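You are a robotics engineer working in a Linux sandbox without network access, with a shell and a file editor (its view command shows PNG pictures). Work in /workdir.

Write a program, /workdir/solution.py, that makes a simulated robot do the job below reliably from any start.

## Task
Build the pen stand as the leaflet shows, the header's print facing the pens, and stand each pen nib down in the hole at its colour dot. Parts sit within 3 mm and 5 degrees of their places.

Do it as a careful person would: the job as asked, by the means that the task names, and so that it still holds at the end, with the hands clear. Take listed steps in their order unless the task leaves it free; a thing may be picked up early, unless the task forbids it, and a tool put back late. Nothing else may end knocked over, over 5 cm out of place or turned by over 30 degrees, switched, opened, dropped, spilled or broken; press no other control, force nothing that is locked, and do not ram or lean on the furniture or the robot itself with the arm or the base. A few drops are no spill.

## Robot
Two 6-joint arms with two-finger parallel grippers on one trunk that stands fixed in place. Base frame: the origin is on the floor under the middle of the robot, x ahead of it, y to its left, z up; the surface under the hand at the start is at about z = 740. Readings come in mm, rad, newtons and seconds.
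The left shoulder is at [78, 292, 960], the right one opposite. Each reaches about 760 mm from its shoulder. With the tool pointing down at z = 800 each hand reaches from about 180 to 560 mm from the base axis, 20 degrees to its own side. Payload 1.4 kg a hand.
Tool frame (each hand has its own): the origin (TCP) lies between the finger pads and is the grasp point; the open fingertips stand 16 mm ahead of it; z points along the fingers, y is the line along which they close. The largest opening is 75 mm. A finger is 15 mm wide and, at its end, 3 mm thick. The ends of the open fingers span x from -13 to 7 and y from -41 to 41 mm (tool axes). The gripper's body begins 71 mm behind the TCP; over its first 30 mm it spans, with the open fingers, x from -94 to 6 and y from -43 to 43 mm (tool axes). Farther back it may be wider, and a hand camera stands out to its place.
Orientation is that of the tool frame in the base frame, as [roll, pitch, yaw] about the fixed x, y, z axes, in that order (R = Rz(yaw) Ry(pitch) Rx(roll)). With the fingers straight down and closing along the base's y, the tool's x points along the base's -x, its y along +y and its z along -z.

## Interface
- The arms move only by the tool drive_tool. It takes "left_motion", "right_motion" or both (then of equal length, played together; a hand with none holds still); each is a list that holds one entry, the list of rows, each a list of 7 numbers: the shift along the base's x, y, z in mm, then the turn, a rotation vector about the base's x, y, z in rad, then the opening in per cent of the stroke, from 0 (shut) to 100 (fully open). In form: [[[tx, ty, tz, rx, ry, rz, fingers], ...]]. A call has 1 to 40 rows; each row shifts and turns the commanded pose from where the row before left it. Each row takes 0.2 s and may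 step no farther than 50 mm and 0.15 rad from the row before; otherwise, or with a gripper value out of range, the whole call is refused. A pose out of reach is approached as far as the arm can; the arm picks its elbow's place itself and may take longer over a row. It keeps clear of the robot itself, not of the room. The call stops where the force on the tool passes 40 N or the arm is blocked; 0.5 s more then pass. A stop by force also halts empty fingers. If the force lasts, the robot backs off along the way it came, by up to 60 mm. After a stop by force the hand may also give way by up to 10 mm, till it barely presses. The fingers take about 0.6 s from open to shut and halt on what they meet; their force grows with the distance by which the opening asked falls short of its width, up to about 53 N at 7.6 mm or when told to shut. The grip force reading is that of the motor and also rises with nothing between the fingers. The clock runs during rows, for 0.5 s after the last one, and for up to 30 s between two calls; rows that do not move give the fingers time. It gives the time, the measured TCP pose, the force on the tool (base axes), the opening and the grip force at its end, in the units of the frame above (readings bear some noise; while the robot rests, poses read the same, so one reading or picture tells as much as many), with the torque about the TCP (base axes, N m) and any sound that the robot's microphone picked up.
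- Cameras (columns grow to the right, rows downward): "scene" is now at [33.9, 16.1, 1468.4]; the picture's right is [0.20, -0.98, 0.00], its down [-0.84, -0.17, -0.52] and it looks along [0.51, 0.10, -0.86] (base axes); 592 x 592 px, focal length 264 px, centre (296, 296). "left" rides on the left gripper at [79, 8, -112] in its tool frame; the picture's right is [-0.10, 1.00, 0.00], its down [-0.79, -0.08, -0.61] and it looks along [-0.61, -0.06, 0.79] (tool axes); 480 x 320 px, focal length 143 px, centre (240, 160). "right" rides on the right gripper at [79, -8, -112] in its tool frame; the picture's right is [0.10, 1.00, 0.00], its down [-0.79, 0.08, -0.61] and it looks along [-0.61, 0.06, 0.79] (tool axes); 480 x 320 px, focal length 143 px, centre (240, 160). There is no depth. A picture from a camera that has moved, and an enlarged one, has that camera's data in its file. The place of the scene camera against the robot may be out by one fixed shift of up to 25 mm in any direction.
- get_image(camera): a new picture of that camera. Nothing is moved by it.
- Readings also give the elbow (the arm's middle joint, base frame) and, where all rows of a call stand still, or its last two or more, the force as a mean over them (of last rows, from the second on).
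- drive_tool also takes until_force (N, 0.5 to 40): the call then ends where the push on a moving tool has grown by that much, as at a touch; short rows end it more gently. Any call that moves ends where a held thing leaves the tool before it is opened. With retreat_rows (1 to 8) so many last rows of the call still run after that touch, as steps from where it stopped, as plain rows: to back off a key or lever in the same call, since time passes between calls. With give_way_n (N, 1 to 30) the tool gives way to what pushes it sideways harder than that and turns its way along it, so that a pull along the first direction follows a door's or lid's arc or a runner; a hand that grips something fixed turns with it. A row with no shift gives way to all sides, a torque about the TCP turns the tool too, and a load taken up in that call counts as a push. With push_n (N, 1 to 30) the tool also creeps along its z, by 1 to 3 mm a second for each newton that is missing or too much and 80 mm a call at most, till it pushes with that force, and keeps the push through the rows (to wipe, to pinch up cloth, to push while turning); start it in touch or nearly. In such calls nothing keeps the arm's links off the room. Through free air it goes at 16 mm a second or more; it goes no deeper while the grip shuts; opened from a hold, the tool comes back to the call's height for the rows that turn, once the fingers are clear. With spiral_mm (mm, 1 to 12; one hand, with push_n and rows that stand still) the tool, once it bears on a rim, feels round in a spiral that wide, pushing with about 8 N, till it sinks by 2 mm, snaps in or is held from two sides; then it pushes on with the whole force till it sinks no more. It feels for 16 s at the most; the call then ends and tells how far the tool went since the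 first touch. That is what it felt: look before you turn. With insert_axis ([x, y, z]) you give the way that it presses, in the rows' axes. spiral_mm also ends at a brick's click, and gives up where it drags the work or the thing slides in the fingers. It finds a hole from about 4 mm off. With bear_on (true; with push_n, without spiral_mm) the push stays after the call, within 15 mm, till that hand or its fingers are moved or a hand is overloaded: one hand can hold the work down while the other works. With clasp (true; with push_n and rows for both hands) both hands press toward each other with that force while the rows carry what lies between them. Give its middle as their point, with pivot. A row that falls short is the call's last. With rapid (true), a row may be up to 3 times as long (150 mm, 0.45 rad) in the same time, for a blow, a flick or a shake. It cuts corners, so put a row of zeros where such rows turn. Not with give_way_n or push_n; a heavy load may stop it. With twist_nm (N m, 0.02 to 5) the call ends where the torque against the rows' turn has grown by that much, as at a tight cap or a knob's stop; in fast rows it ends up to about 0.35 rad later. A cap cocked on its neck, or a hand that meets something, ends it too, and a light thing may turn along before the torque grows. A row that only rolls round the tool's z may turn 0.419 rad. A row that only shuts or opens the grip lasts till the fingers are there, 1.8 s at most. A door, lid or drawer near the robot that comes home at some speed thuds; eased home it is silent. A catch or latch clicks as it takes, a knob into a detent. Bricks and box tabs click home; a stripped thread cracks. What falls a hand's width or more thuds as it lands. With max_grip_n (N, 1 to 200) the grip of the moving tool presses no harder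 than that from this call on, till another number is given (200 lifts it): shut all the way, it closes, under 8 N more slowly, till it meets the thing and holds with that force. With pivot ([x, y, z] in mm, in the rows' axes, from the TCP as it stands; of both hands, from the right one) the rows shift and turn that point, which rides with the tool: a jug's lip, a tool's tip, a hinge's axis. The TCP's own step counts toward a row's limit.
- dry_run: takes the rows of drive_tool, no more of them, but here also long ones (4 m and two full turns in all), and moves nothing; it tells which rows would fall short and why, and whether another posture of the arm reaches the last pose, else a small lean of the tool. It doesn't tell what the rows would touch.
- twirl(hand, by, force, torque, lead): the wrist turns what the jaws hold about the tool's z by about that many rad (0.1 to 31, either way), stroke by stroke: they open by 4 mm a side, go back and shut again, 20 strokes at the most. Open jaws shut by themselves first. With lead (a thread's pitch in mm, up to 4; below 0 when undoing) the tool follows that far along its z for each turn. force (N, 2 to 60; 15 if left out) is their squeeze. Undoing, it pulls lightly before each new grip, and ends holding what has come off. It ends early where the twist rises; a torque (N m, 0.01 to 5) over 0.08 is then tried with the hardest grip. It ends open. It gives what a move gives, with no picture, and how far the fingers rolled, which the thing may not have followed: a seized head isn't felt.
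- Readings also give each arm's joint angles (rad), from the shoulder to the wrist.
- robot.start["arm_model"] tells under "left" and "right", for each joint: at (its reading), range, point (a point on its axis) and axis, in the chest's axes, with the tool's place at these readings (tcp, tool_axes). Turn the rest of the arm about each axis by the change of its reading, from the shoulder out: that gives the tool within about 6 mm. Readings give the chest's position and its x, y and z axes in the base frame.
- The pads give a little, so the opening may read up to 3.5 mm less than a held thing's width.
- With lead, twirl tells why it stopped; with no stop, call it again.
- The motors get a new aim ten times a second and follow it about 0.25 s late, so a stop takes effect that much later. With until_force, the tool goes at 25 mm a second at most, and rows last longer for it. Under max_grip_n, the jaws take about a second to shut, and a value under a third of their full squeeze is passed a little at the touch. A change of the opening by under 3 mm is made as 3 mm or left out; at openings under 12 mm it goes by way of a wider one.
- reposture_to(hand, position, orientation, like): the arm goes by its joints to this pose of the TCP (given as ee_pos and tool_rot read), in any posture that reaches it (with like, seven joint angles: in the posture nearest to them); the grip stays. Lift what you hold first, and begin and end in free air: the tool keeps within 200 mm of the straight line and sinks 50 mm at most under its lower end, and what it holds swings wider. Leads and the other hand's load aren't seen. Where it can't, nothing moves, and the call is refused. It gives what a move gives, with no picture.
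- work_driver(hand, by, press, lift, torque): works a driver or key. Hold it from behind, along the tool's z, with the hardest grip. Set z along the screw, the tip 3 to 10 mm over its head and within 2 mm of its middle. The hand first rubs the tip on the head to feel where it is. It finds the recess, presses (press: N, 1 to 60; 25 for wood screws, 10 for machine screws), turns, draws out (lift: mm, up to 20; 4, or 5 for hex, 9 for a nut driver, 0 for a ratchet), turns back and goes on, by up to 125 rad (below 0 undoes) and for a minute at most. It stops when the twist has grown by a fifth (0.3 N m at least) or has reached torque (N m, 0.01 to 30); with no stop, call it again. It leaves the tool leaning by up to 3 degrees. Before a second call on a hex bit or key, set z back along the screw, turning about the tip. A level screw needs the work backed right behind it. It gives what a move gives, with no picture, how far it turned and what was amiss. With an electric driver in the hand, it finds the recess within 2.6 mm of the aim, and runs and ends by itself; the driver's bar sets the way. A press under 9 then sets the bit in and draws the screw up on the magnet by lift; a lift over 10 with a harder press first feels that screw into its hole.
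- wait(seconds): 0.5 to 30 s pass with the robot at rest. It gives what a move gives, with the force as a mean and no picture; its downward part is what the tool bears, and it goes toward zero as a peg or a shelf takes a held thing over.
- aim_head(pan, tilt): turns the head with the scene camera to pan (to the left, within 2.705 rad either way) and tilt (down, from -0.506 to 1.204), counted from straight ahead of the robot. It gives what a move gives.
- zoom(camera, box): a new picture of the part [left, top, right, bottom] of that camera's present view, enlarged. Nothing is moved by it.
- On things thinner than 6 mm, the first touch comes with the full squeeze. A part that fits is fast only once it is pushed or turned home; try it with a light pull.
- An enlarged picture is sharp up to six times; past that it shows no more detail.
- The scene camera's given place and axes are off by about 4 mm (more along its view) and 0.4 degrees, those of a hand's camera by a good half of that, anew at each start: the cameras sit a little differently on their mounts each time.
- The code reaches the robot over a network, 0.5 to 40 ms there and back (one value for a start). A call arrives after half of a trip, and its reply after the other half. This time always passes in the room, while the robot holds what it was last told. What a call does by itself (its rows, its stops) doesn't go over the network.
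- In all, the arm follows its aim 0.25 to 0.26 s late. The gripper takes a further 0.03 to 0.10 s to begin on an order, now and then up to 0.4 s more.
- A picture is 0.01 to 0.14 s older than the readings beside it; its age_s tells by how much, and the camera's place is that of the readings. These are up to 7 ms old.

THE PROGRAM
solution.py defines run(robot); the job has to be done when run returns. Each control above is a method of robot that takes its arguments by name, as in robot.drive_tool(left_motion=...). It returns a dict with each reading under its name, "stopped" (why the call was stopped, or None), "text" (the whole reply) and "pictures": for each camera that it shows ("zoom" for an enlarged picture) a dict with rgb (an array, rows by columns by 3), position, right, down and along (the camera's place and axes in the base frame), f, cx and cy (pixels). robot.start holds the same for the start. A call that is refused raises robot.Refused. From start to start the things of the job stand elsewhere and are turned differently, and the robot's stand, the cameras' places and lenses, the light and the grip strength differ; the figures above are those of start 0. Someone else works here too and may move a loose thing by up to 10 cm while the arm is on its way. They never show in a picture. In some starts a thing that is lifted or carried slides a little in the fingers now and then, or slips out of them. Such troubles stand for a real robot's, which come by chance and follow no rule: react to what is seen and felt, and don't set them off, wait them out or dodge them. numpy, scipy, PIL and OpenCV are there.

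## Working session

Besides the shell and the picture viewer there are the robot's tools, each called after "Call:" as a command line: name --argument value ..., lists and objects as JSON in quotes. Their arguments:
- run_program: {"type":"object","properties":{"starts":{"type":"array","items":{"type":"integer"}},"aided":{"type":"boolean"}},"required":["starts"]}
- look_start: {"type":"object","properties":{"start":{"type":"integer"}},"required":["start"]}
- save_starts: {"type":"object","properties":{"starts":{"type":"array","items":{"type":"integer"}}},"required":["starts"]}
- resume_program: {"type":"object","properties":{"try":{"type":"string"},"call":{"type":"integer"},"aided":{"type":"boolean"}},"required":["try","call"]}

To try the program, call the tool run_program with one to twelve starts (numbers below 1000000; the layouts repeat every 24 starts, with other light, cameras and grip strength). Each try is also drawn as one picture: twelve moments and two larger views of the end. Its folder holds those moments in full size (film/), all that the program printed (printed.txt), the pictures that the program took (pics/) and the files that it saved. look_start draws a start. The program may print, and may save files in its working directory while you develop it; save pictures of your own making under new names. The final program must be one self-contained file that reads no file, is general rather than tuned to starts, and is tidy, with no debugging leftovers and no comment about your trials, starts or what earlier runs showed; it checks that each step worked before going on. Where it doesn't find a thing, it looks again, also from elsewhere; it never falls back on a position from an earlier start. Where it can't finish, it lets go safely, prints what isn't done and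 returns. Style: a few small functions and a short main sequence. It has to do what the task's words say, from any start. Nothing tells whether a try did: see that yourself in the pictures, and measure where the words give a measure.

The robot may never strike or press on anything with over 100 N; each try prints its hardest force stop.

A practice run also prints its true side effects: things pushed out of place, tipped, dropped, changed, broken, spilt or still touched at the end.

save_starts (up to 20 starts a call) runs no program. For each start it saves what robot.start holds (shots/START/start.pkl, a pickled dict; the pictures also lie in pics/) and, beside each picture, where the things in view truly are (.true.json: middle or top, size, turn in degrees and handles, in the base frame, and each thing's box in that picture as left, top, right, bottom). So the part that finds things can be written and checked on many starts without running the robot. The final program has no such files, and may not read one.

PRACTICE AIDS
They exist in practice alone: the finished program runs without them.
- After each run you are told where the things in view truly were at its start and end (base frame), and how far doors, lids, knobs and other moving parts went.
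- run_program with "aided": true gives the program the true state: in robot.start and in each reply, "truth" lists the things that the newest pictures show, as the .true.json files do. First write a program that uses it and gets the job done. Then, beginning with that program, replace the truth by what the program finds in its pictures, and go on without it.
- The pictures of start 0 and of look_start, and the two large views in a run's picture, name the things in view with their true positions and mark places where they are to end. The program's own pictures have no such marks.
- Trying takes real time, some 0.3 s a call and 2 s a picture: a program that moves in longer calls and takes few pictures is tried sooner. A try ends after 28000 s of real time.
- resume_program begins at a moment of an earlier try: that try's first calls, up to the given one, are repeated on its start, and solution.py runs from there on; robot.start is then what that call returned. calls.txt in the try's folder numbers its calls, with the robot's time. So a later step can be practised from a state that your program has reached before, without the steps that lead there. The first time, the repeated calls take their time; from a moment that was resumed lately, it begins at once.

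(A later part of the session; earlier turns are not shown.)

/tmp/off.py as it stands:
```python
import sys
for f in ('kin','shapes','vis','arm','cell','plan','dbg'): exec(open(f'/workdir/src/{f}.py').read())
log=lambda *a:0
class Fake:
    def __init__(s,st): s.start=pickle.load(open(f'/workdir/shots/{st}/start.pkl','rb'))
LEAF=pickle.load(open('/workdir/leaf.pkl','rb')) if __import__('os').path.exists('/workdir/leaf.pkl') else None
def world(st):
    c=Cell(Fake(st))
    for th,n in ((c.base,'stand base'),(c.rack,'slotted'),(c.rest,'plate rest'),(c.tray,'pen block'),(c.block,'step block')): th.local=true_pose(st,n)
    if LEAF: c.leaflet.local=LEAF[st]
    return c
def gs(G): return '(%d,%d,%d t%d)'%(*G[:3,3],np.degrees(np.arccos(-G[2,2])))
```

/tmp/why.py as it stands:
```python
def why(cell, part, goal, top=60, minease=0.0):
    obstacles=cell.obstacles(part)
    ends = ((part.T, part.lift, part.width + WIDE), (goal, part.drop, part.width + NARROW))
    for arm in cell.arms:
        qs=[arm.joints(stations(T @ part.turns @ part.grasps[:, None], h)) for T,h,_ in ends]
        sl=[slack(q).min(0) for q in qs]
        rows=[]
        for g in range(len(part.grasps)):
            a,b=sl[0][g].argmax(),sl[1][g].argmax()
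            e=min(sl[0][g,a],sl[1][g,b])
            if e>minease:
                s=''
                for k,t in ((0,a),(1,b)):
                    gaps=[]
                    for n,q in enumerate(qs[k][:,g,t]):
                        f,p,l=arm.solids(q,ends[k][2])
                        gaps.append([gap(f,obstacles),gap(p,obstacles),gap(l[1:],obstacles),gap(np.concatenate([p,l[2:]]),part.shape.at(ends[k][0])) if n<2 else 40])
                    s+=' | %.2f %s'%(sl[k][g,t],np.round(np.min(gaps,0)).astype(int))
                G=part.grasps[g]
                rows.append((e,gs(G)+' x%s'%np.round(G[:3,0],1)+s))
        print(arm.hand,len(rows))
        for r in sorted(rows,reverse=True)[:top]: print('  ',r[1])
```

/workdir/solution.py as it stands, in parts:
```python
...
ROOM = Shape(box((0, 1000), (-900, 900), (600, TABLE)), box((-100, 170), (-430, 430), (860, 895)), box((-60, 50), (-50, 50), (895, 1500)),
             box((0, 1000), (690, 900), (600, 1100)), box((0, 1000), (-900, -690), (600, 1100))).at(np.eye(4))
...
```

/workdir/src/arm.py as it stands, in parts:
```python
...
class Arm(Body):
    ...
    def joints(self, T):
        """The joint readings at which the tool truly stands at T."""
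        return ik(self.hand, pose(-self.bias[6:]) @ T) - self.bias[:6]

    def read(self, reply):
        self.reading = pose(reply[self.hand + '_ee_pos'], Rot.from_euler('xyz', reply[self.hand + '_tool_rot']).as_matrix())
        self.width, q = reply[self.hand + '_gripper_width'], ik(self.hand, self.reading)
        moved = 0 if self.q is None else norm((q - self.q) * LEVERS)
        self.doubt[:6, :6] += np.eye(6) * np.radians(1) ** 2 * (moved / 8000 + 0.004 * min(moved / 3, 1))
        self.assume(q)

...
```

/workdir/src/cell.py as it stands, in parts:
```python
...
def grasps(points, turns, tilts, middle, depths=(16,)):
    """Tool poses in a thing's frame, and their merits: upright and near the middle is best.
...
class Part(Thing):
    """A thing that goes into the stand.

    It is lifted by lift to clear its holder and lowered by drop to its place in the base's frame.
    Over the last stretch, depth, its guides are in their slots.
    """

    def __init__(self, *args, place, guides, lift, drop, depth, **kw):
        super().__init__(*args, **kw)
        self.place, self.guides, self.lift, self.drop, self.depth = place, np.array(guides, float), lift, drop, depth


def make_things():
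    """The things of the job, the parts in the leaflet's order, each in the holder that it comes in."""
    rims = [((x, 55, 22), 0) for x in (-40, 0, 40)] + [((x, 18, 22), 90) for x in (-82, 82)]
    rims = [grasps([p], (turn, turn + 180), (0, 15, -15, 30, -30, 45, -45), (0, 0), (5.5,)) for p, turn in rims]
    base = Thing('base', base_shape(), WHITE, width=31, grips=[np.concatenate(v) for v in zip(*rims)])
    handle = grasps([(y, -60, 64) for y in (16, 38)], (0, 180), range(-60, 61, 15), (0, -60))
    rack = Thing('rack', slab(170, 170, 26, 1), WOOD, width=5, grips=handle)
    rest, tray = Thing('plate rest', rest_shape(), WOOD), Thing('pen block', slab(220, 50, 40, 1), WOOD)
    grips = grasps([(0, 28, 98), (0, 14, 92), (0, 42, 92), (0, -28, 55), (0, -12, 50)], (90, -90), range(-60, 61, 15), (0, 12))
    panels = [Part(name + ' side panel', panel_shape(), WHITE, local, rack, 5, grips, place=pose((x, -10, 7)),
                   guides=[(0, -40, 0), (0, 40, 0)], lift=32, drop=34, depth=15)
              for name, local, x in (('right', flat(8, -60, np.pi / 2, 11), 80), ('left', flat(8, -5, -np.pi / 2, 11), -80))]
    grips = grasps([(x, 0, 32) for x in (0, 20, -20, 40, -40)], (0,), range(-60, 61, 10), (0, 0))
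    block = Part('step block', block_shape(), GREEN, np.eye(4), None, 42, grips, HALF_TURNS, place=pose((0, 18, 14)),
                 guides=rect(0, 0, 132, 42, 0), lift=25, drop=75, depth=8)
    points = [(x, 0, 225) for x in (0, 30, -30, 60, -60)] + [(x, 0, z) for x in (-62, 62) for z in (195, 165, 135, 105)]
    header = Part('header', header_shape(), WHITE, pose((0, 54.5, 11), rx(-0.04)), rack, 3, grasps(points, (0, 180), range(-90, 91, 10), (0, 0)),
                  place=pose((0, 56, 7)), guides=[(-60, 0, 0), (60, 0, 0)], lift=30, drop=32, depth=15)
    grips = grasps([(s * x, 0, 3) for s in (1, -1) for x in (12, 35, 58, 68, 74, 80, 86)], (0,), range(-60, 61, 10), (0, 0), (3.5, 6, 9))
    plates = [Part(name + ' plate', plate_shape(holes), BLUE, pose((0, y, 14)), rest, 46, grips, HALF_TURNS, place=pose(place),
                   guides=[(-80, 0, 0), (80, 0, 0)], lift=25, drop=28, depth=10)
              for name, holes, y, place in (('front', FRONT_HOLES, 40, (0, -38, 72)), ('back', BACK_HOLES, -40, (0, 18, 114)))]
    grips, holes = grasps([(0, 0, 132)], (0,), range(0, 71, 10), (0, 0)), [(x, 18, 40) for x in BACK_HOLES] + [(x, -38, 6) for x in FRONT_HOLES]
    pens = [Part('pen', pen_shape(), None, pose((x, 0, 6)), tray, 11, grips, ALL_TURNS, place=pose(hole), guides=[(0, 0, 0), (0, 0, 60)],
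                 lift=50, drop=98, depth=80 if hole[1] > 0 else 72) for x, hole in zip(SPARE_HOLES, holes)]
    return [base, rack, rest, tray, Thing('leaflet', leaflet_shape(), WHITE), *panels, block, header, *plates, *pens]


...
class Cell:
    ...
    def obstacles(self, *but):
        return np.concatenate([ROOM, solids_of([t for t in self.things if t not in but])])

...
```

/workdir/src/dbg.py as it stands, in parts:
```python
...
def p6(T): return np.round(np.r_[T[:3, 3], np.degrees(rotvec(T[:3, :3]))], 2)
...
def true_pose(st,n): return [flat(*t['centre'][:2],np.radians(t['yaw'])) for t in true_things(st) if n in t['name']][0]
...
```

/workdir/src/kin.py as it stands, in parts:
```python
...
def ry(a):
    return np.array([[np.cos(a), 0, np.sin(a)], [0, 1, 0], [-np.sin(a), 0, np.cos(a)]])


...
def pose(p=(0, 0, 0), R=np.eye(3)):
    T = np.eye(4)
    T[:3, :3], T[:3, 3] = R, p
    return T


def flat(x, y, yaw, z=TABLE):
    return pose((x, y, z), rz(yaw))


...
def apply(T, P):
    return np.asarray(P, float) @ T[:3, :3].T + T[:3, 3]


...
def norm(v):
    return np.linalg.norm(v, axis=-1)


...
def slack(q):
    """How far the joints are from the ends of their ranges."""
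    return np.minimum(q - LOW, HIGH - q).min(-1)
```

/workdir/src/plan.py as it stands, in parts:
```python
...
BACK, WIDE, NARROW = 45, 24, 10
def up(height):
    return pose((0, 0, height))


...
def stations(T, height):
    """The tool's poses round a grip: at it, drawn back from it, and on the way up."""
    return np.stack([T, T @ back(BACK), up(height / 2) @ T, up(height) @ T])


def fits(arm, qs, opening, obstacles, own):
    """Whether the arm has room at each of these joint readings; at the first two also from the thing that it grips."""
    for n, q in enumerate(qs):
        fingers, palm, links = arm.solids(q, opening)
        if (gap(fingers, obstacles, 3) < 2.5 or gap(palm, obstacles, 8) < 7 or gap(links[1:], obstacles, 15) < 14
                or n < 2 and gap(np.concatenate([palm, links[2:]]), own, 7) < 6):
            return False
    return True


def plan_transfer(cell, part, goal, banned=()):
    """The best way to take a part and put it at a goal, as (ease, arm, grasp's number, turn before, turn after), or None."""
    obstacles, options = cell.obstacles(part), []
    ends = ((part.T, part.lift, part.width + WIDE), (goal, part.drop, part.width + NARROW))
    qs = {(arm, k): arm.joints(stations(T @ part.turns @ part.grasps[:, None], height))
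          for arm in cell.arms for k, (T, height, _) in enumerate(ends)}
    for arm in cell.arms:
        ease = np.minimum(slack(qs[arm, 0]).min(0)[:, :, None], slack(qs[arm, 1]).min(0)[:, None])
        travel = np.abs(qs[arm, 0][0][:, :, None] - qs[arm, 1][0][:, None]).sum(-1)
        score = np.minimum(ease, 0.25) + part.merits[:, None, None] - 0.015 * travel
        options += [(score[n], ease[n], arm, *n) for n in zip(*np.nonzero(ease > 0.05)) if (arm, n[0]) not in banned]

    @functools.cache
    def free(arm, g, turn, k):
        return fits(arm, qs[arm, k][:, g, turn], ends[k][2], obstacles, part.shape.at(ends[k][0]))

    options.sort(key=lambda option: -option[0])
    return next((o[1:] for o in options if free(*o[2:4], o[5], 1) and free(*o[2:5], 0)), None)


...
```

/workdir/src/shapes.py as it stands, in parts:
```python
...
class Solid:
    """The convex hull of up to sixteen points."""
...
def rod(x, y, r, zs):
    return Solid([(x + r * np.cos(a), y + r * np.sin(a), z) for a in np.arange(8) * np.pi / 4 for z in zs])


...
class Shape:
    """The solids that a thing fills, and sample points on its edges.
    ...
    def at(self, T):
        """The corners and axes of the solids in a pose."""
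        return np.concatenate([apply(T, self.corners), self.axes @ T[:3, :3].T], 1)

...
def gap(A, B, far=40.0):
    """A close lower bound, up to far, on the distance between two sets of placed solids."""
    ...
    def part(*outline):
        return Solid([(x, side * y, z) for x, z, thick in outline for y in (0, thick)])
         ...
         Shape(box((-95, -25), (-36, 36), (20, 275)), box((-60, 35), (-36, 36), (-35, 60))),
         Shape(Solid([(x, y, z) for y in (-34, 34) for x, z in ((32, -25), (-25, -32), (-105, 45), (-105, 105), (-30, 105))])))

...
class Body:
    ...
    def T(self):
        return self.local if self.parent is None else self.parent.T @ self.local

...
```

View /tmp/a.png

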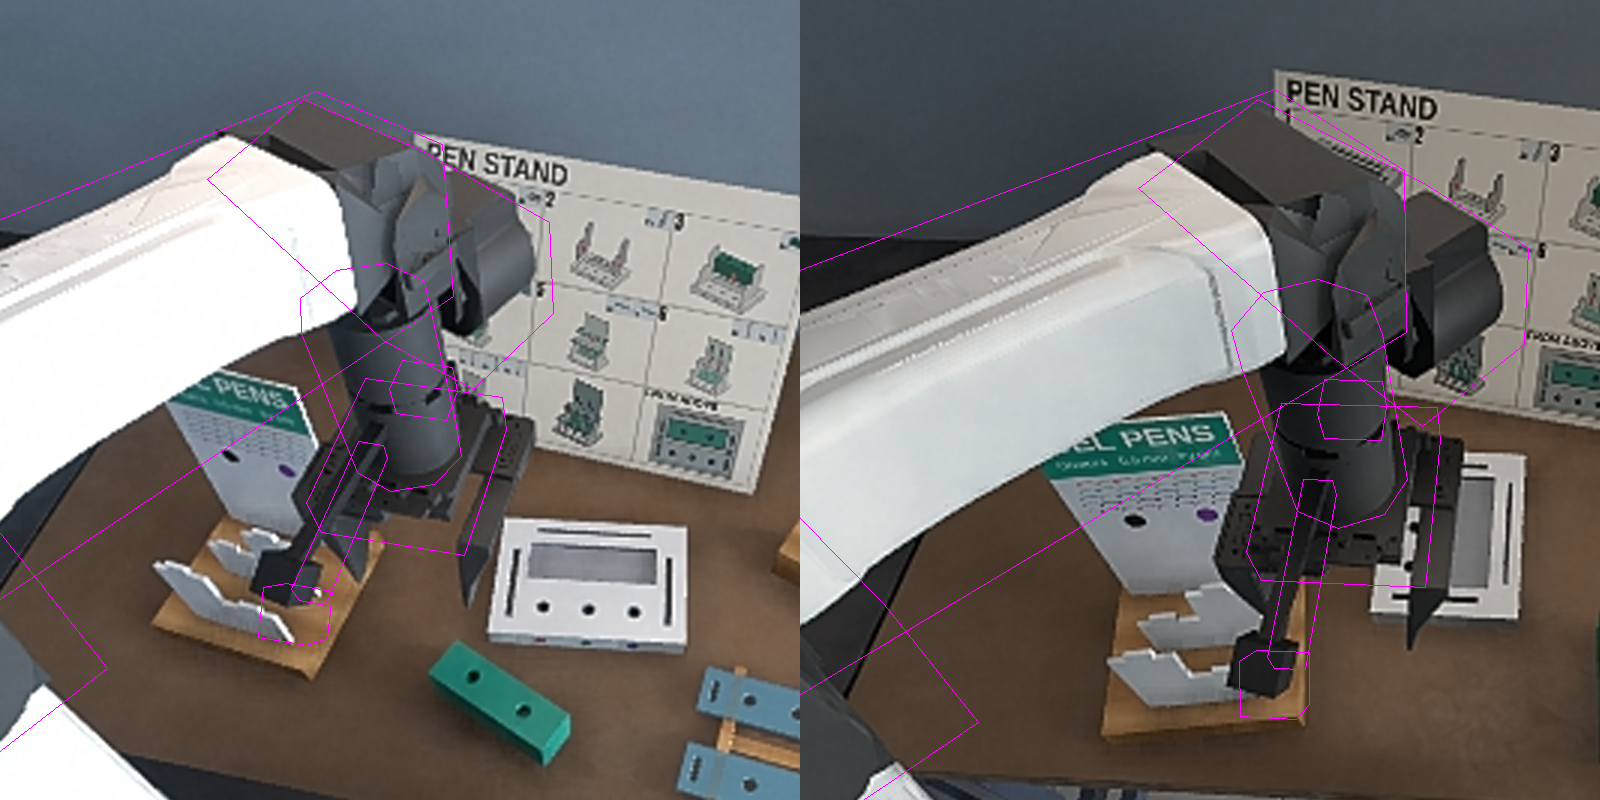

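```bash
cd /workdir; python3 - <<'E'
import re
s=open('src/shapes.py').read()
s=s.replace("""Shape(Solid([(x, y, z) for y in (-34, 34) for x, z in ((32, -25), (-25, -32), (-105, 45), (-105, 105), (-30, 105))])))""",
"""Shape(Solid(apply(pose((0, 0, 74), ry(np.pi / 2)), rod(0, 0, 32, (-103, -30)).corners)),
               Solid([(x, y, z) for y in (-34, 34) for x, z in ((32, -25), (-25, -32), (-60, 10), (-60, 74), (0, 74), (32, 25))])))""")
open('src/shapes.py','w').write(s)
s=open('src/cell.py').read()
s=s.replace("[(0, 28, 98), (0, 14, 92), (0, 42, 92), (0, -28, 55), (0, -12, 50)], (90, -90), range(-60, 61, 15), (0, 12))",
"[(0, 28, 102), (0, 28, 110), (0, 28, 116), (0, 14, 96), (0, 42, 96)], (90, -90), range(-45, 46, 9), (0, 12))")
open('src/cell.py','w').write(s)
s=open('src/plan.py').read()
s=s.replace("gap(links[1:], obstacles, 15) < 14","gap(links[1:], obstacles, 11) < 10")
open('src/plan.py','w').write(s)
E
cat > /tmp/p2.py <<'E'
exec(open('/tmp/off.py').read()); exec(open('/tmp/why.py').read())
# per-part feasibility with the base at a good place
for st in range(24):
    c=world(st); c.block.local=true_pose(st,'step block')
    best=None
    sp=[flat(x,y,-np.pi/2) for x in range(330,471,20) for y in range(-80,161,20)]
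    sp=[T for T in sp if gap(c.base.shape.at(T),c.obstacles(c.base)[1:])>12]
    fixed=c.obstacles(c.base,c.block)[len(ROOM):]
    sp.sort(key=lambda T:norm((T[:2,3]-(400,40))/(120,200))-gap(c.base.shape.at(T),fixed,90)/60)
    if not sp: print(st,'nospot'); continue
    c.base.local=sp[0]; s=''
    for p in c.parts:
        r=plan_transfer(c,p,c.base.T@p.place)
        s+=' %s'%('%s%2d%s'%(r[1].hand[0],min(99,r[0]*100),gs(p.grasps[r[2]]).replace('(0,','(').replace(',0,',',')) if r else '-----')
        p.parent,p.local=c.base,p.place
    print(st,sp[0][:2,3],s)
E
python3 /tmp/p2.py
```

```text
0 [430. 160.]  l48(14,96 t8) l23(28,116 t0) l49(0,32 t19) ----- r49(-18,13 t29) ----- l60(0,132 t50) r38(0,132 t50) r40(0,132 t50) r37(0,132 t40) r29(0,132 t29)
1 [390.  40.]  l30(14,96 t8) l29(28,116 t0) l69(20,32 t19) r29(30,225 t80) r28(-12,13 t0) ----- r63(0,132 t40) r76(0,132 t40) r25(0,132 t19) r38(0,132 t19) r50(0,132 t19)
2 [410.  20.]  l42(14,96 t18) l45(28,116 t8) l63(0,32 t19) r24(30,225 t80) r28(-12,15 t0) ----- r46(0,132 t40) r40(0,132 t40) r28(0,132 t19) r28(0,132 t19) r34(0,132 t19)
3 [410.  40.]  l22(14,96 t8) l28(28,102 t0) l65(0,32 t19) l21(-62,135 t29) r43(10,12 t10) ----- r30(0,132 t40) r75(0,132 t40) r43(0,132 t29) r25(0,132 t19) r32(0,132 t19)
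4 [450.  20.]  ----- l37(28,110 t8) r36(0,32 t19) l15(-62,135 t29) r58(7,14 t19) ----- r46(0,132 t40) r60(0,132 t40) r56(0,132 t29) r32(0,132 t19) r43(0,132 t19)
5 [450. -80.]  ----- l51(14,96 t18) r41(0,32 t19) l31(0,225 t59) r38(12,13 t0) ----- r81(0,132 t40) r87(0,132 t40) r41(0,132 t19) r46(0,132 t19) r46(0,132 t19)
6 nospot
7 [430.  20.]  l21(14,96 t18) l24(28,110 t8) r50(0,32 t19) ----- r36(33,12 t10) ----- r36(0,132 t40) r39(0,132 t40) r23(0,132 t19) r37(0,132 t19) r29(0,132 t19)
8 [390.  60.]  l36(14,96 t8) l31(28,116 t0) l26(0,32 t19) r26(62,135 t80) r43(10,12 t10) ----- r50(0,132 t40) r72(0,132 t40) r41(0,132 t29) r28(0,132 t19) r40(0,132 t19)
9 [470.  80.]  l40(14,96 t18) l37(28,110 t8) l37(-20,32 t10) ----- r41(-16,14 t19) ----- r49(0,132 t50) r30(0,132 t40) r51(0,132 t40) r36(0,132 t29) r62(0,132 t29)
10 [390.   0.]  l39(14,96 t18) l23(28,116 t0) l66(0,32 t19) r23(0,225 t59) r39(-12,13 t0) ----- r54(0,132 t40) r46(0,132 t40) r32(0,132 t19) r36(0,132 t19) r24(0,132 t10)
11 [410. 100.]  l41(14,96 t8) l29(28,116 t0) l44(0,32 t29) r33(60,225 t80) r31(-13,12 t10) ----- l52(0,132 t40) r55(0,132 t40) r59(0,132 t40) r53(0,132 t29) r32(0,132 t19)
12 [470. -80.]  r48(14,96 t45) l40(14,96 t18) r16(-40,32 t0) l32(-30,225 t70) ----- ----- r47(0,132 t40) r62(0,132 t40) r28(0,132 t19) r32(0,132 t19) r46(0,132 t19)
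13 [410. -20.]  ----- l25(14,96 t0) r63(0,32 t19) l28(0,225 t50) r34(12,13 t0) ----- r59(0,132 t40) r51(0,132 t40) r36(0,132 t19) r44(0,132 t19) r65(0,132 t29)
14 [390. -20.]  l38(14,96 t26) l45(28,110 t8) r69(0,32 t19) r25(30,225 t59) r38(12,13 t0) ----- r34(0,132 t40) r51(0,132 t40) r29(0,132 t19) r27(0,132 t19) r27(0,132 t10)
15 [410. 120.]  l45(14,96 t8) l30(28,116 t0) l68(0,32 t19) ----- r56(-16,14 t19) ----- l40(0,132 t40) r39(0,132 t40) r53(0,132 t40) r44(0,132 t29) r28(0,132 t19)
16 [430. -40.]  r41(14,96 t45) l34(28,102 t8) l42(0,32 t19) l25(30,225 t59) r34(12,13 t0) ----- r39(0,132 t40) r56(0,132 t40) r25(0,132 t19) r30(0,132 t19) r24(0,132 t10)
17 [390. -80.]  r31(14,96 t18) l33(28,110 t8) ----- r29(0,225 t40) r45(12,13 t0) ----- r71(0,132 t40) r88(0,132 t40) r25(0,132 t10) r25(0,132 t10) r27(0,132 t10)
18 [470.  60.]  l24(14,96 t26) l25(28,110 t8) l47(0,32 t19) ----- r52(-16,14 t19) ----- r48(0,132 t50) r46(0,132 t40) r44(0,132 t40) r38(0,132 t29) r25(0,132 t19)
19 [450.  20.]  l31(14,96 t26) l24(28,110 t8) r36(0,32 t19) ----- r61(7,14 t19) ----- r46(0,132 t40) r36(0,132 t40) r59(0,132 t29) r25(0,132 t19) r33(0,132 t19)
20 [410.  60.]  l28(14,96 t8) l31(28,102 t0) l66(0,32 t19) l23(-62,135 t29) r37(10,12 t10) ----- r39(0,132 t40) r53(0,132 t40) r55(0,132 t29) r32(0,132 t19) r30(0,132 t19)
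21 [430.  20.]  l25(14,96 t18) l39(28,116 t8) r50(0,32 t19) r47(30,225 t59) r51(7,14 t19) ----- r58(0,132 t40) r77(0,132 t40) r23(0,132 t19) r32(0,132 t19) r42(0,132 t19)
22 [410.  80.]  l36(14,96 t8) l30(28,110 t0) r28(0,32 t19) ----- r29(10,12 t10) ----- l41(0,132 t40) r46(0,132 t40) r31(0,132 t29) r25(0,132 t19) r32(0,132 t19)
23 [450.  60.]  l36(14,96 t18) l31(28,110 t8) l55(0,32 t19) ----- r58(-16,14 t19) ----- r59(0,132 t50) r40(0,132 t40) r28(0,132 t29) r48(0,132 t29) r29(0,132 t19)
```

```bash
cd /workdir; cat > /tmp/p2.py <<'E'
exec(open('/tmp/off.py').read()); exec(open('/tmp/why.py').read())
c=world(2); c.base.local=flat(410,20,-np.pi/2)
for p in c.parts[:5]: p.parent,p.local=c.base,p.place
p=c.parts[5]; p.grasps,p.merits=grasps([(s * x, 0, 3) for s in (1, -1) for x in (74, 80, 86)], (0,), range(-60, 61, 10), (0, 0), (6,))
why(c,p,c.base.T@p.place,minease=-0.1)
E
python3 /tmp/p2.py
```

```text
left 35
   (-80,0,10 t40) x[-0.8  0.  -0.6] | 0.94 [  1 -15  13  40] | 0.72 [-12  -9  17  40]
   (-86,0,10 t40) x[-0.8  0.  -0.6] | 0.94 [  6 -15  13  40] | 0.71 [-12  -9  17  40]
   (-92,0,10 t40) x[-0.8  0.  -0.6] | 0.94 [  6 -15  13  40] | 0.70 [-12  -8  17  40]
   (-81,0,9 t50) x[-0.6  0.  -0.8] | 0.78 [  2 -26   1  40] | 0.68 [-8 -6 17 40]
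   (-87,0,9 t50) x[-0.6  0.  -0.8] | 0.78 [ -3 -24  -5  40] | 0.68 [-2  0 17 40]
   (-93,0,9 t50) x[-0.6  0.  -0.8] | 0.77 [ -9 -22  -8  40] | 0.68 [ 2  6 17 40]
   (71,0,8 t59) x[-0.5  0.  -0.9] | 0.65 [ 3 -8 15 -9] | 0.66 [-12 -11  -5  -9]
   (65,0,8 t59) x[-0.5  0.  -0.9] | 0.69 [ 0 -8 15 -9] | 0.65 [-12 -12  -6  -9]
   (-79,0,11 t29) x[-0.9  0.  -0.5] | 0.74 [ 1 -8 13 40] | 0.62 [-12  -8  16  40]
   (-85,0,11 t29) x[-0.9  0.  -0.5] | 0.77 [ 7 -8 13 40] | 0.62 [-12  -9  16  40]
   (77,0,8 t59) x[-0.5  0.  -0.9] | 0.62 [ 6 -8 15 -9] | 0.67 [-12  -8  -5  -9]
   (-91,0,11 t29) x[-0.9  0.  -0.5] | 0.79 [ 9 -8 13 40] | 0.61 [-12  -8  16  40]
   (-83,0,12 t19) x[-0.9  0.  -0.3] | 0.52 [ 6 14 14 40] | 0.51 [-12  -8  15  40]
   (-89,0,12 t19) x[-0.9  0.  -0.3] | 0.55 [ 9 15 14 40] | 0.51 [-11  -9  15  40]
   (-82,0,8 t59) x[-0.5  0.  -0.9] | 0.62 [ -8 -27 -12  40] | 0.50 [ 2 15 16 40]
   (-88,0,8 t59) x[-0.5  0.  -0.9] | 0.61 [-13 -25 -15  40] | 0.49 [ 2 21 16 40]
   (-94,0,8 t59) x[-0.5  0.  -0.9] | 0.60 [-18 -24 -18  40] | 0.49 [ 2 27 16 40]
   (-77,0,12 t19) x[-0.9  0.  -0.3] | 0.48 [ 1 14 14 40] | 0.51 [-12  -9  15  40]
   (66,0,9 t50) x[-0.6  0.  -0.8] | 0.43 [ 1  6 15  0] | 0.81 [-12  -9   7   0]
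   (72,0,9 t50) x[-0.6  0.  -0.8] | 0.38 [ 5  6 15  0] | 0.82 [-12  -9   7   0]
   (78,0,9 t50) x[-0.6  0.  -0.8] | 0.32 [ 8  6 16  0] | 0.82 [-12  -9   8   0]
   (-87,0,12 t10) x[-1.   0.  -0.2] | 0.17 [10 14 16 40] | 0.39 [-12  -9  15  40]
   (-81,0,12 t10) x[-1.   0.  -0.2] | 0.09 [ 6 14 17 40] | 0.39 [-12  -9  14  40]
   (-75,0,12 t10) x[-1.   0.  -0.2] | -0.04 [ 1 14 18 40] | 0.39 [-12  -9  14  40]
   (91,0,11 t29) x[-0.9  0.   0.5] | -0.05 [-29 -31 -16  40] | 0.28 [ 2 33 16 40]
   (92,0,10 t40) x[-0.8  0.   0.6] | -0.05 [-31 -36 -26  40] | 0.32 [ 2 33 15 40]
   (85,0,11 t29) x[-0.9  0.   0.5] | -0.06 [-28 -28 -14  40] | 0.26 [ 2 32 16 40]
   (89,0,12 t19) x[-0.9  0.   0.3] | -0.06 [-26 -25  13  40] | 0.23 [ 2 30 16 40]
   (86,0,10 t40) x[-0.8  0.   0.6] | -0.07 [-25 -37 -23  40] | 0.30 [ 2 33 15 40]
   (79,0,11 t29) x[-0.9  0.   0.5] | -0.07 [-27 -31  -7  40] | 0.24 [ 2 30 16 40]
   (83,0,12 t19) x[-0.9  0.   0.3] | -0.07 [-25 -25  13  40] | 0.21 [ 2 24 16 40]
   (80,0,10 t40) x[-0.8  0.   0.6] | -0.08 [-21 -41 -21  40] | 0.28 [ 2 33 15 40]
   (77,0,12 t19) x[-0.9  0.   0.3] | -0.08 [-25 -23  13  40] | 0.20 [ 1 18 16 40]
   (87,0,12 t10) x[-1.   0.   0.2] | -0.09 [-14 -11  14  40] | 0.17 [ 2 18 16 40]
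   (93,0,9 t50) x[-0.6  0.   0.8] | -0.09 [-40 -45 -34  40] | 0.36 [ 2 39 15 40]
right 55
   (79,0,10 t40) x[-0.8  0.  -0.6] | 0.52 [ 9 31 19 25] | 0.72 [-12  -8  13  25]
   (73,0,10 t40) x[-0.8  0.  -0.6] | 0.51 [ 6 31 19 25] | 0.75 [-12  -9  13  25]
   (67,0,10 t40) x[-0.8  0.  -0.6] | 0.50 [ 2 31 19 25] | 0.77 [-12  -9  13  25]
   (-77,0,12 t19) x[-0.9  0.  -0.3] | 0.48 [ 1 40 23 40] | 0.51 [-12  -9  14  40]
   (-83,0,12 t19) x[-0.9  0.  -0.3] | 0.48 [ 6 40 23 40] | 0.51 [-12  -9  15  40]
   (-89,0,12 t19) x[-0.9  0.  -0.3] | 0.48 [ 9 40 23 40] | 0.51 [-12  -8  15  40]
   (69,0,11 t29) x[-0.9  0.  -0.5] | 0.62 [ 2 40 19 40] | 0.47 [-12  -8  13  40]
   (-85,0,11 t29) x[-0.9  0.  -0.5] | 0.46 [ 7 40 23 40] | 0.65 [-12  -9  15  40]
   (-79,0,11 t29) x[-0.9  0.  -0.5] | 0.46 [ 1 40 23 40] | 0.65 [-12  -8  15  40]
   (-91,0,11 t29) x[-0.9  0.  -0.5] | 0.46 [ 9 40 23 40] | 0.65 [-12  -9  15  40]
   (75,0,11 t29) x[-0.9  0.  -0.5] | 0.63 [ 7 40 19 40] | 0.43 [-12  -9  13  40]
   (78,0,9 t50) x[-0.6  0.  -0.8] | 0.42 [ 8  6 18  0] | 0.86 [-12  -9   9   0]
   (72,0,9 t50) x[-0.6  0.  -0.8] | 0.42 [ 5  6 18  0] | 0.86 [-12  -9   9   0]
   (66,0,9 t50) x[-0.6  0.  -0.8] | 0.41 [ 1  6 18  0] | 0.85 [-12  -9   9   0]
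   (81,0,11 t29) x[-0.9  0.  -0.5] | 0.65 [ 9 40 19 40] | 0.38 [-12  -8  13  40]
   (65,0,8 t59) x[-0.5  0.  -0.9] | 0.36 [ 0 -8 16 -9] | 0.70 [-12 -12  -3  -9]
   (71,0,8 t59) x[-0.5  0.  -0.9] | 0.36 [ 3 -8 16 -9] | 0.71 [-12 -11  -3  -9]
   (-87,0,12 t10) x[-1.   0.  -0.2] | 0.52 [10 40 22 40] | 0.36 [-12  -9  14  40]
   (77,0,8 t59) x[-0.5  0.  -0.9] | 0.35 [ 6 -8 16 -9] | 0.72 [-12  -9  -3  -9]
   (-81,0,12 t10) x[-1.   0.  -0.2] | 0.53 [ 6 40 22 40] | 0.35 [-12  -9  14  40]
   (-75,0,12 t10) x[-1.   0.  -0.2] | 0.54 [ 1 40 22 40] | 0.34 [-12  -9  14  40]
   (-80,0,10 t40) x[-0.8  0.  -0.6] | 0.31 [ 1 40 21 40] | 0.79 [-12  -8  16  40]
   (-86,0,10 t40) x[-0.8  0.  -0.6] | 0.28 [ 6 40 21 40] | 0.78 [-12  -9  16  40]
   (-92,0,10 t40) x[-0.8  0.  -0.6] | 0.24 [ 9 40 21 40] | 0.77 [-12  -8  16  40]
   (93,0,9 t50) x[-0.6  0.   0.8] | 0.69 [-11  -9  13  40] | 0.20 [ 2 22 15 40]
   (92,0,10 t40) x[-0.8  0.   0.6] | 0.60 [ 9 12 14 40] | 0.19 [ 2 23 15 40]
   (94,0,8 t59) x[-0.5  0.   0.9] | 0.65 [-30 -29 -21  40] | 0.18 [ 2 22  2 40]
   (87,0,9 t50) x[-0.6  0.   0.8] | 0.67 [-11  -9  13  40] | 0.17 [ 2 23 15 40]
   (-86,0,13 t0) x[-1.  0.  0.] | 0.59 [ 9 40 20 40] | 0.17 [-12  -9  13  40]
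   (86,0,10 t40) x[-0.8  0.   0.6] | 0.59 [ 6 12 14 40] | 0.17 [ 2 23 15 40]
   (91,0,11 t29) x[-0.9  0.   0.5] | 0.53 [ 9 33 16 40] | 0.16 [ 2 23 16 40]
   (-80,0,13 t0) x[-1.  0.  0.] | 0.60 [ 5 40 20 40] | 0.16 [-12  -9  13  40]
   (81,0,9 t50) x[-0.6  0.   0.8] | 0.65 [-11  -9  13  40] | 0.15 [ 2 23 15 40]
   (80,0,10 t40) x[-0.8  0.   0.6] | 0.57 [ 1 12 15 40] | 0.15 [ 2 23 15 40]
   (88,0,8 t59) x[-0.5  0.   0.9] | 0.64 [-30 -29 -20  40] | 0.15 [ 2 23  6 40]
   (85,0,11 t29) x[-0.9  0.   0.5] | 0.52 [ 6 33 17 40] | 0.15 [ 2 24 16 40]
   (-74,0,13 t0) x[-1.  0.  0.] | 0.61 [ 0 40 20 40] | 0.14 [-12  -8  13  40]
   (79,0,11 t29) x[-0.9  0.   0.5] | 0.51 [ 1 33 17 40] | 0.13 [ 2 24 15 40]
   (89,0,12 t19) x[-0.9  0.   0.3] | 0.49 [10 38 19 40] | 0.12 [ 2 24 16 40]
   (82,0,8 t59) x[-0.5  0.   0.9] | 0.62 [-30 -29 -18  40] | 0.12 [ 2 23  7 40]
   (83,0,12 t19) x[-0.9  0.   0.3] | 0.48 [ 6 40 19 40] | 0.11 [ 2 24 16 40]
   (77,0,12 t19) x[-0.9  0.   0.3] | 0.47 [ 0 40 19 40] | 0.09 [ 1 18 15 40]
   (87,0,12 t10) x[-1.   0.   0.2] | 0.60 [-14 -11   0  40] | 0.07 [ 2 18 15 40]
   (-81,0,9 t50) x[-0.6  0.  -0.8] | 0.07 [ 2 20 18 40] | 0.71 [-8 -6 16 40]
   (81,0,12 t10) x[-1.   0.   0.2] | 0.61 [-12 -11   1  40] | 0.06 [ 2 12 15 40]
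   (75,0,12 t10) x[-1.   0.   0.2] | 0.62 [-6 -9  3 40] | 0.04 [-3  6 15 40]
   (-87,0,9 t50) x[-0.6  0.  -0.8] | 0.03 [ 7 20 18 40] | 0.70 [-2  0 16 40]
   (86,0,13 t0) x[-1.  0.  0.] | 0.79 [-2 -2 13 40] | 0.01 [ 2  5 15 40]
   (80,0,13 t0) x[-1.  0.  0.] | 0.80 [ 4  4 15 40] | -0.00 [-2 -1 14 40]
   (-93,0,9 t50) x[-0.6  0.  -0.8] | -0.00 [ 9 20 18 40] | 0.70 [ 2  6 16 40]
   (74,0,13 t0) x[-1.  0.  0.] | 0.81 [ 2  8 15 40] | -0.01 [-8 -7 14 40]
   (84,0,12 t10) x[-1.   0.  -0.2] | 0.94 [10 12 16 40] | -0.08 [-12  -9  14  40]
   (-84,0,12 t10) x[-1.   0.   0.2] | 0.67 [ 7 40 18 40] | -0.08 [-12  -9  -2  40]
   (78,0,12 t10) x[-1.   0.  -0.2] | 0.92 [ 8 18 16 40] | -0.09 [-12  -9  14  40]
   (72,0,12 t10) x[-1.   0.  -0.2] | 0.90 [ 2 24 17 40] | -0.10 [-12  -9  14  40]
```

```bash
cd /workdir; python3 - <<'E'
s=open('src/cell.py').read()
s=s.replace("for x in (12, 35, 58, 68, 74, 80, 86)], (0,), range(-60, 61, 10), (0, 0), (3.5, 6, 9))","for x in (10, 35, 58, 68, 74, 80)], (0,), range(-60, 61, 5), (0, 0), (1.5, 3.5, 6))")
s=s.replace("lift=25, drop=28, depth=10)","lift=25, drop=28, depth=10, fall=4)")
s=s.replace("place, guides, lift, drop, depth, **kw)","place, guides, lift, drop, depth, fall=0, **kw)")
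s=s.replace("self.place, self.guides, self.lift, self.drop, self.depth = place, np.array(guides, float), lift, drop, depth",
"self.place, self.guides, self.lift, self.drop, self.depth, self.fall = place, np.array(guides, float), lift, drop, depth, fall")
s=s.replace("Over the last stretch, depth, its guides are in their slots.","Over the last stretch, depth, its guides are in their slots; the very last bit, fall, it may slide by itself.")
open('src/cell.py','w').write(s)
s=open('src/plan.py').read()
s=s.replace("(goal, part.drop, part.width + NARROW))","(up(part.fall) @ goal, part.drop - part.fall, part.width + NARROW))")
s=s.replace("return fits(arm, qs[arm, k][:, g, turn], ends[k][2], obstacles, part.shape.at(ends[k][0]))",
"""at, own = qs[arm, k][:, g, turn], part.shape.at(ends[k][0])
        return fits(arm, at[:2], ends[k][2], obstacles, own) and fits(arm, at[[0, 2, 3]], part.width, obstacles)""")
s=s.replace("def fits(arm, qs, opening, obstacles, own):","def fits(arm, qs, opening, obstacles, own=None):")
s=s.replace("at each of these joint readings; at the first two also from the thing that it grips.","at each of these joint readings, also from the thing that it grips if that is given.")
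s=s.replace("for n, q in enumerate(qs):\n        fingers","for q in qs:\n        fingers").replace("or n < 2 and gap(np","or own is not None and gap(np")
s=s.replace("gap(fingers, obstacles, 3) < 2.5","gap(fingers, obstacles, 3) < 1.9")
open('src/plan.py','w').write(s)
E
cat > /tmp/p4.py <<'E'
exec(open('/tmp/off.py').read())
for st in range(24):
    c=world(st); h=c.header
    ob=c.obstacles(h,c.base,c.block,*c.parts[:2]); s=''
    for arm in c.arms:
        qs=arm.joints(stations(h.T@h.grasps,h.lift)); e=slack(qs).min(0)
        ok=[g for g in np.argsort(-e) if e[g]>0.02 and fits(arm,qs[:2,g],27,ob,h.shape.at(h.T)) and fits(arm,qs[2:,g],3,ob)]
        s+=' %s %d '%(arm.hand[0],len(ok))+' '.join('%.2f%s%s'%(e[g],gs(h.grasps[g]).replace(',0,',','),'+-'[int(h.grasps[g][0,2]>0)]+'ab'[int(h.grasps[g][1,1]>0)]) for g in ok[:1]+ok[len(ok)//3:][:1])
    print(st,p6(c.rack.T)[[0,1,5]],s)
E
python3 /tmp/p4.py
```

```text
0 [386. 427. -96.]  l 52 0.44(62,105 t50)+b 0.16(62,195 t29)+b r 0 
1 [422. 298. -99.]  l 1 0.05(62,135 t29)+b 0.05(62,135 t29)+b r 18 0.84(62,105 t80)+a 0.67(62,105 t70)+a
2 [362. 331. -93.]  l 14 0.17(62,135 t29)+b 0.06(62,165 t29)+b r 17 0.83(62,105 t80)+a 0.69(62,195 t90)+a
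3 [360. 285. -81.]  l 18 0.22(-62,135 t29)-a 0.06(60,225 t19)-a r 16 0.56(62,105 t70)+a 0.52(62,195 t80)+a
4 [461. 308. -70.]  l 6 0.16(-62,105 t50)-a 0.13(-62,135 t40)-a r 0 
5 [471. 218. -57.]  l 66 0.63(30,225 t50)-b 0.29(-62,195 t29)-b r 0 
6 [327. 423. -85.]  l 40 0.32(62,135 t29)+b 0.11(62,195 t10)+b r 0 
7 [514. 277. -82.]  l 0  r 0 
8 [ 482.  314. -102.]  l 0  r 10 0.51(62,135 t90)+a 0.46(62,195 t90)+a
9 [460. 362. -80.]  l 0  r 0 
10 [ 348.  274. -106.]  l 21 0.21(62,135 t29)+b 0.08(62,195 t0)+b r 25 1.11(62,165 t70)+a 0.90(62,195 t59)+a
11 [338. 366. -89.]  l 26 0.24(62,135 t29)+b 0.08(62,195 t0)+b r 14 0.69(62,165 t90)+a 0.59(60,225 t90)+a
12 [403. 196. -63.]  l 84 0.64(30,225 t50)-b 0.32(-62,105 t70)-a r 0 
13 [462. 231. -67.]  l 58 0.52(30,225 t59)-b 0.31(-62,135 t70)-b r 0 
14 [ 379.  265. -101.]  l 2 0.09(62,135 t29)+b 0.09(62,135 t29)+b r 23 0.94(62,105 t70)+a 0.86(60,225 t70)+a
15 [378. 392. -98.]  l 40 0.37(62,105 t50)+b 0.13(62,195 t29)+b r 11 0.53(62,135 t90)+a 0.49(62,195 t90)+a
16 [411. 227. -77.]  l 38 0.38(-62,105 t50)-a 0.11(-62,195 t29)-a r 13 0.32(62,105 t80)+a 0.32(30,225 t90)+a
17 [ 332.  157. -104.]  l 21 0.23(-62,135 t29)-a 0.06(-62,165 t40)-a r 33 1.05(62,195 t50)+a 0.86(62,195 t70)+a
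18 [510. 337. -81.]  l 0  r 0 
19 [512. 321. -86.]  l 0  r 0 
20 [335. 366. -64.]  l 21 0.24(-62,135 t29)-a 0.08(60,225 t29)-b r 0 
21 [ 393.  259. -110.]  l 6 0.18(62,135 t29)+b 0.11(62,105 t50)+b r 25 1.11(62,165 t70)+a 0.85(62,195 t80)+a
22 [411. 353. -83.]  l 0  r 0 
23 [489. 327. -83.]  l 0  r 0 
```

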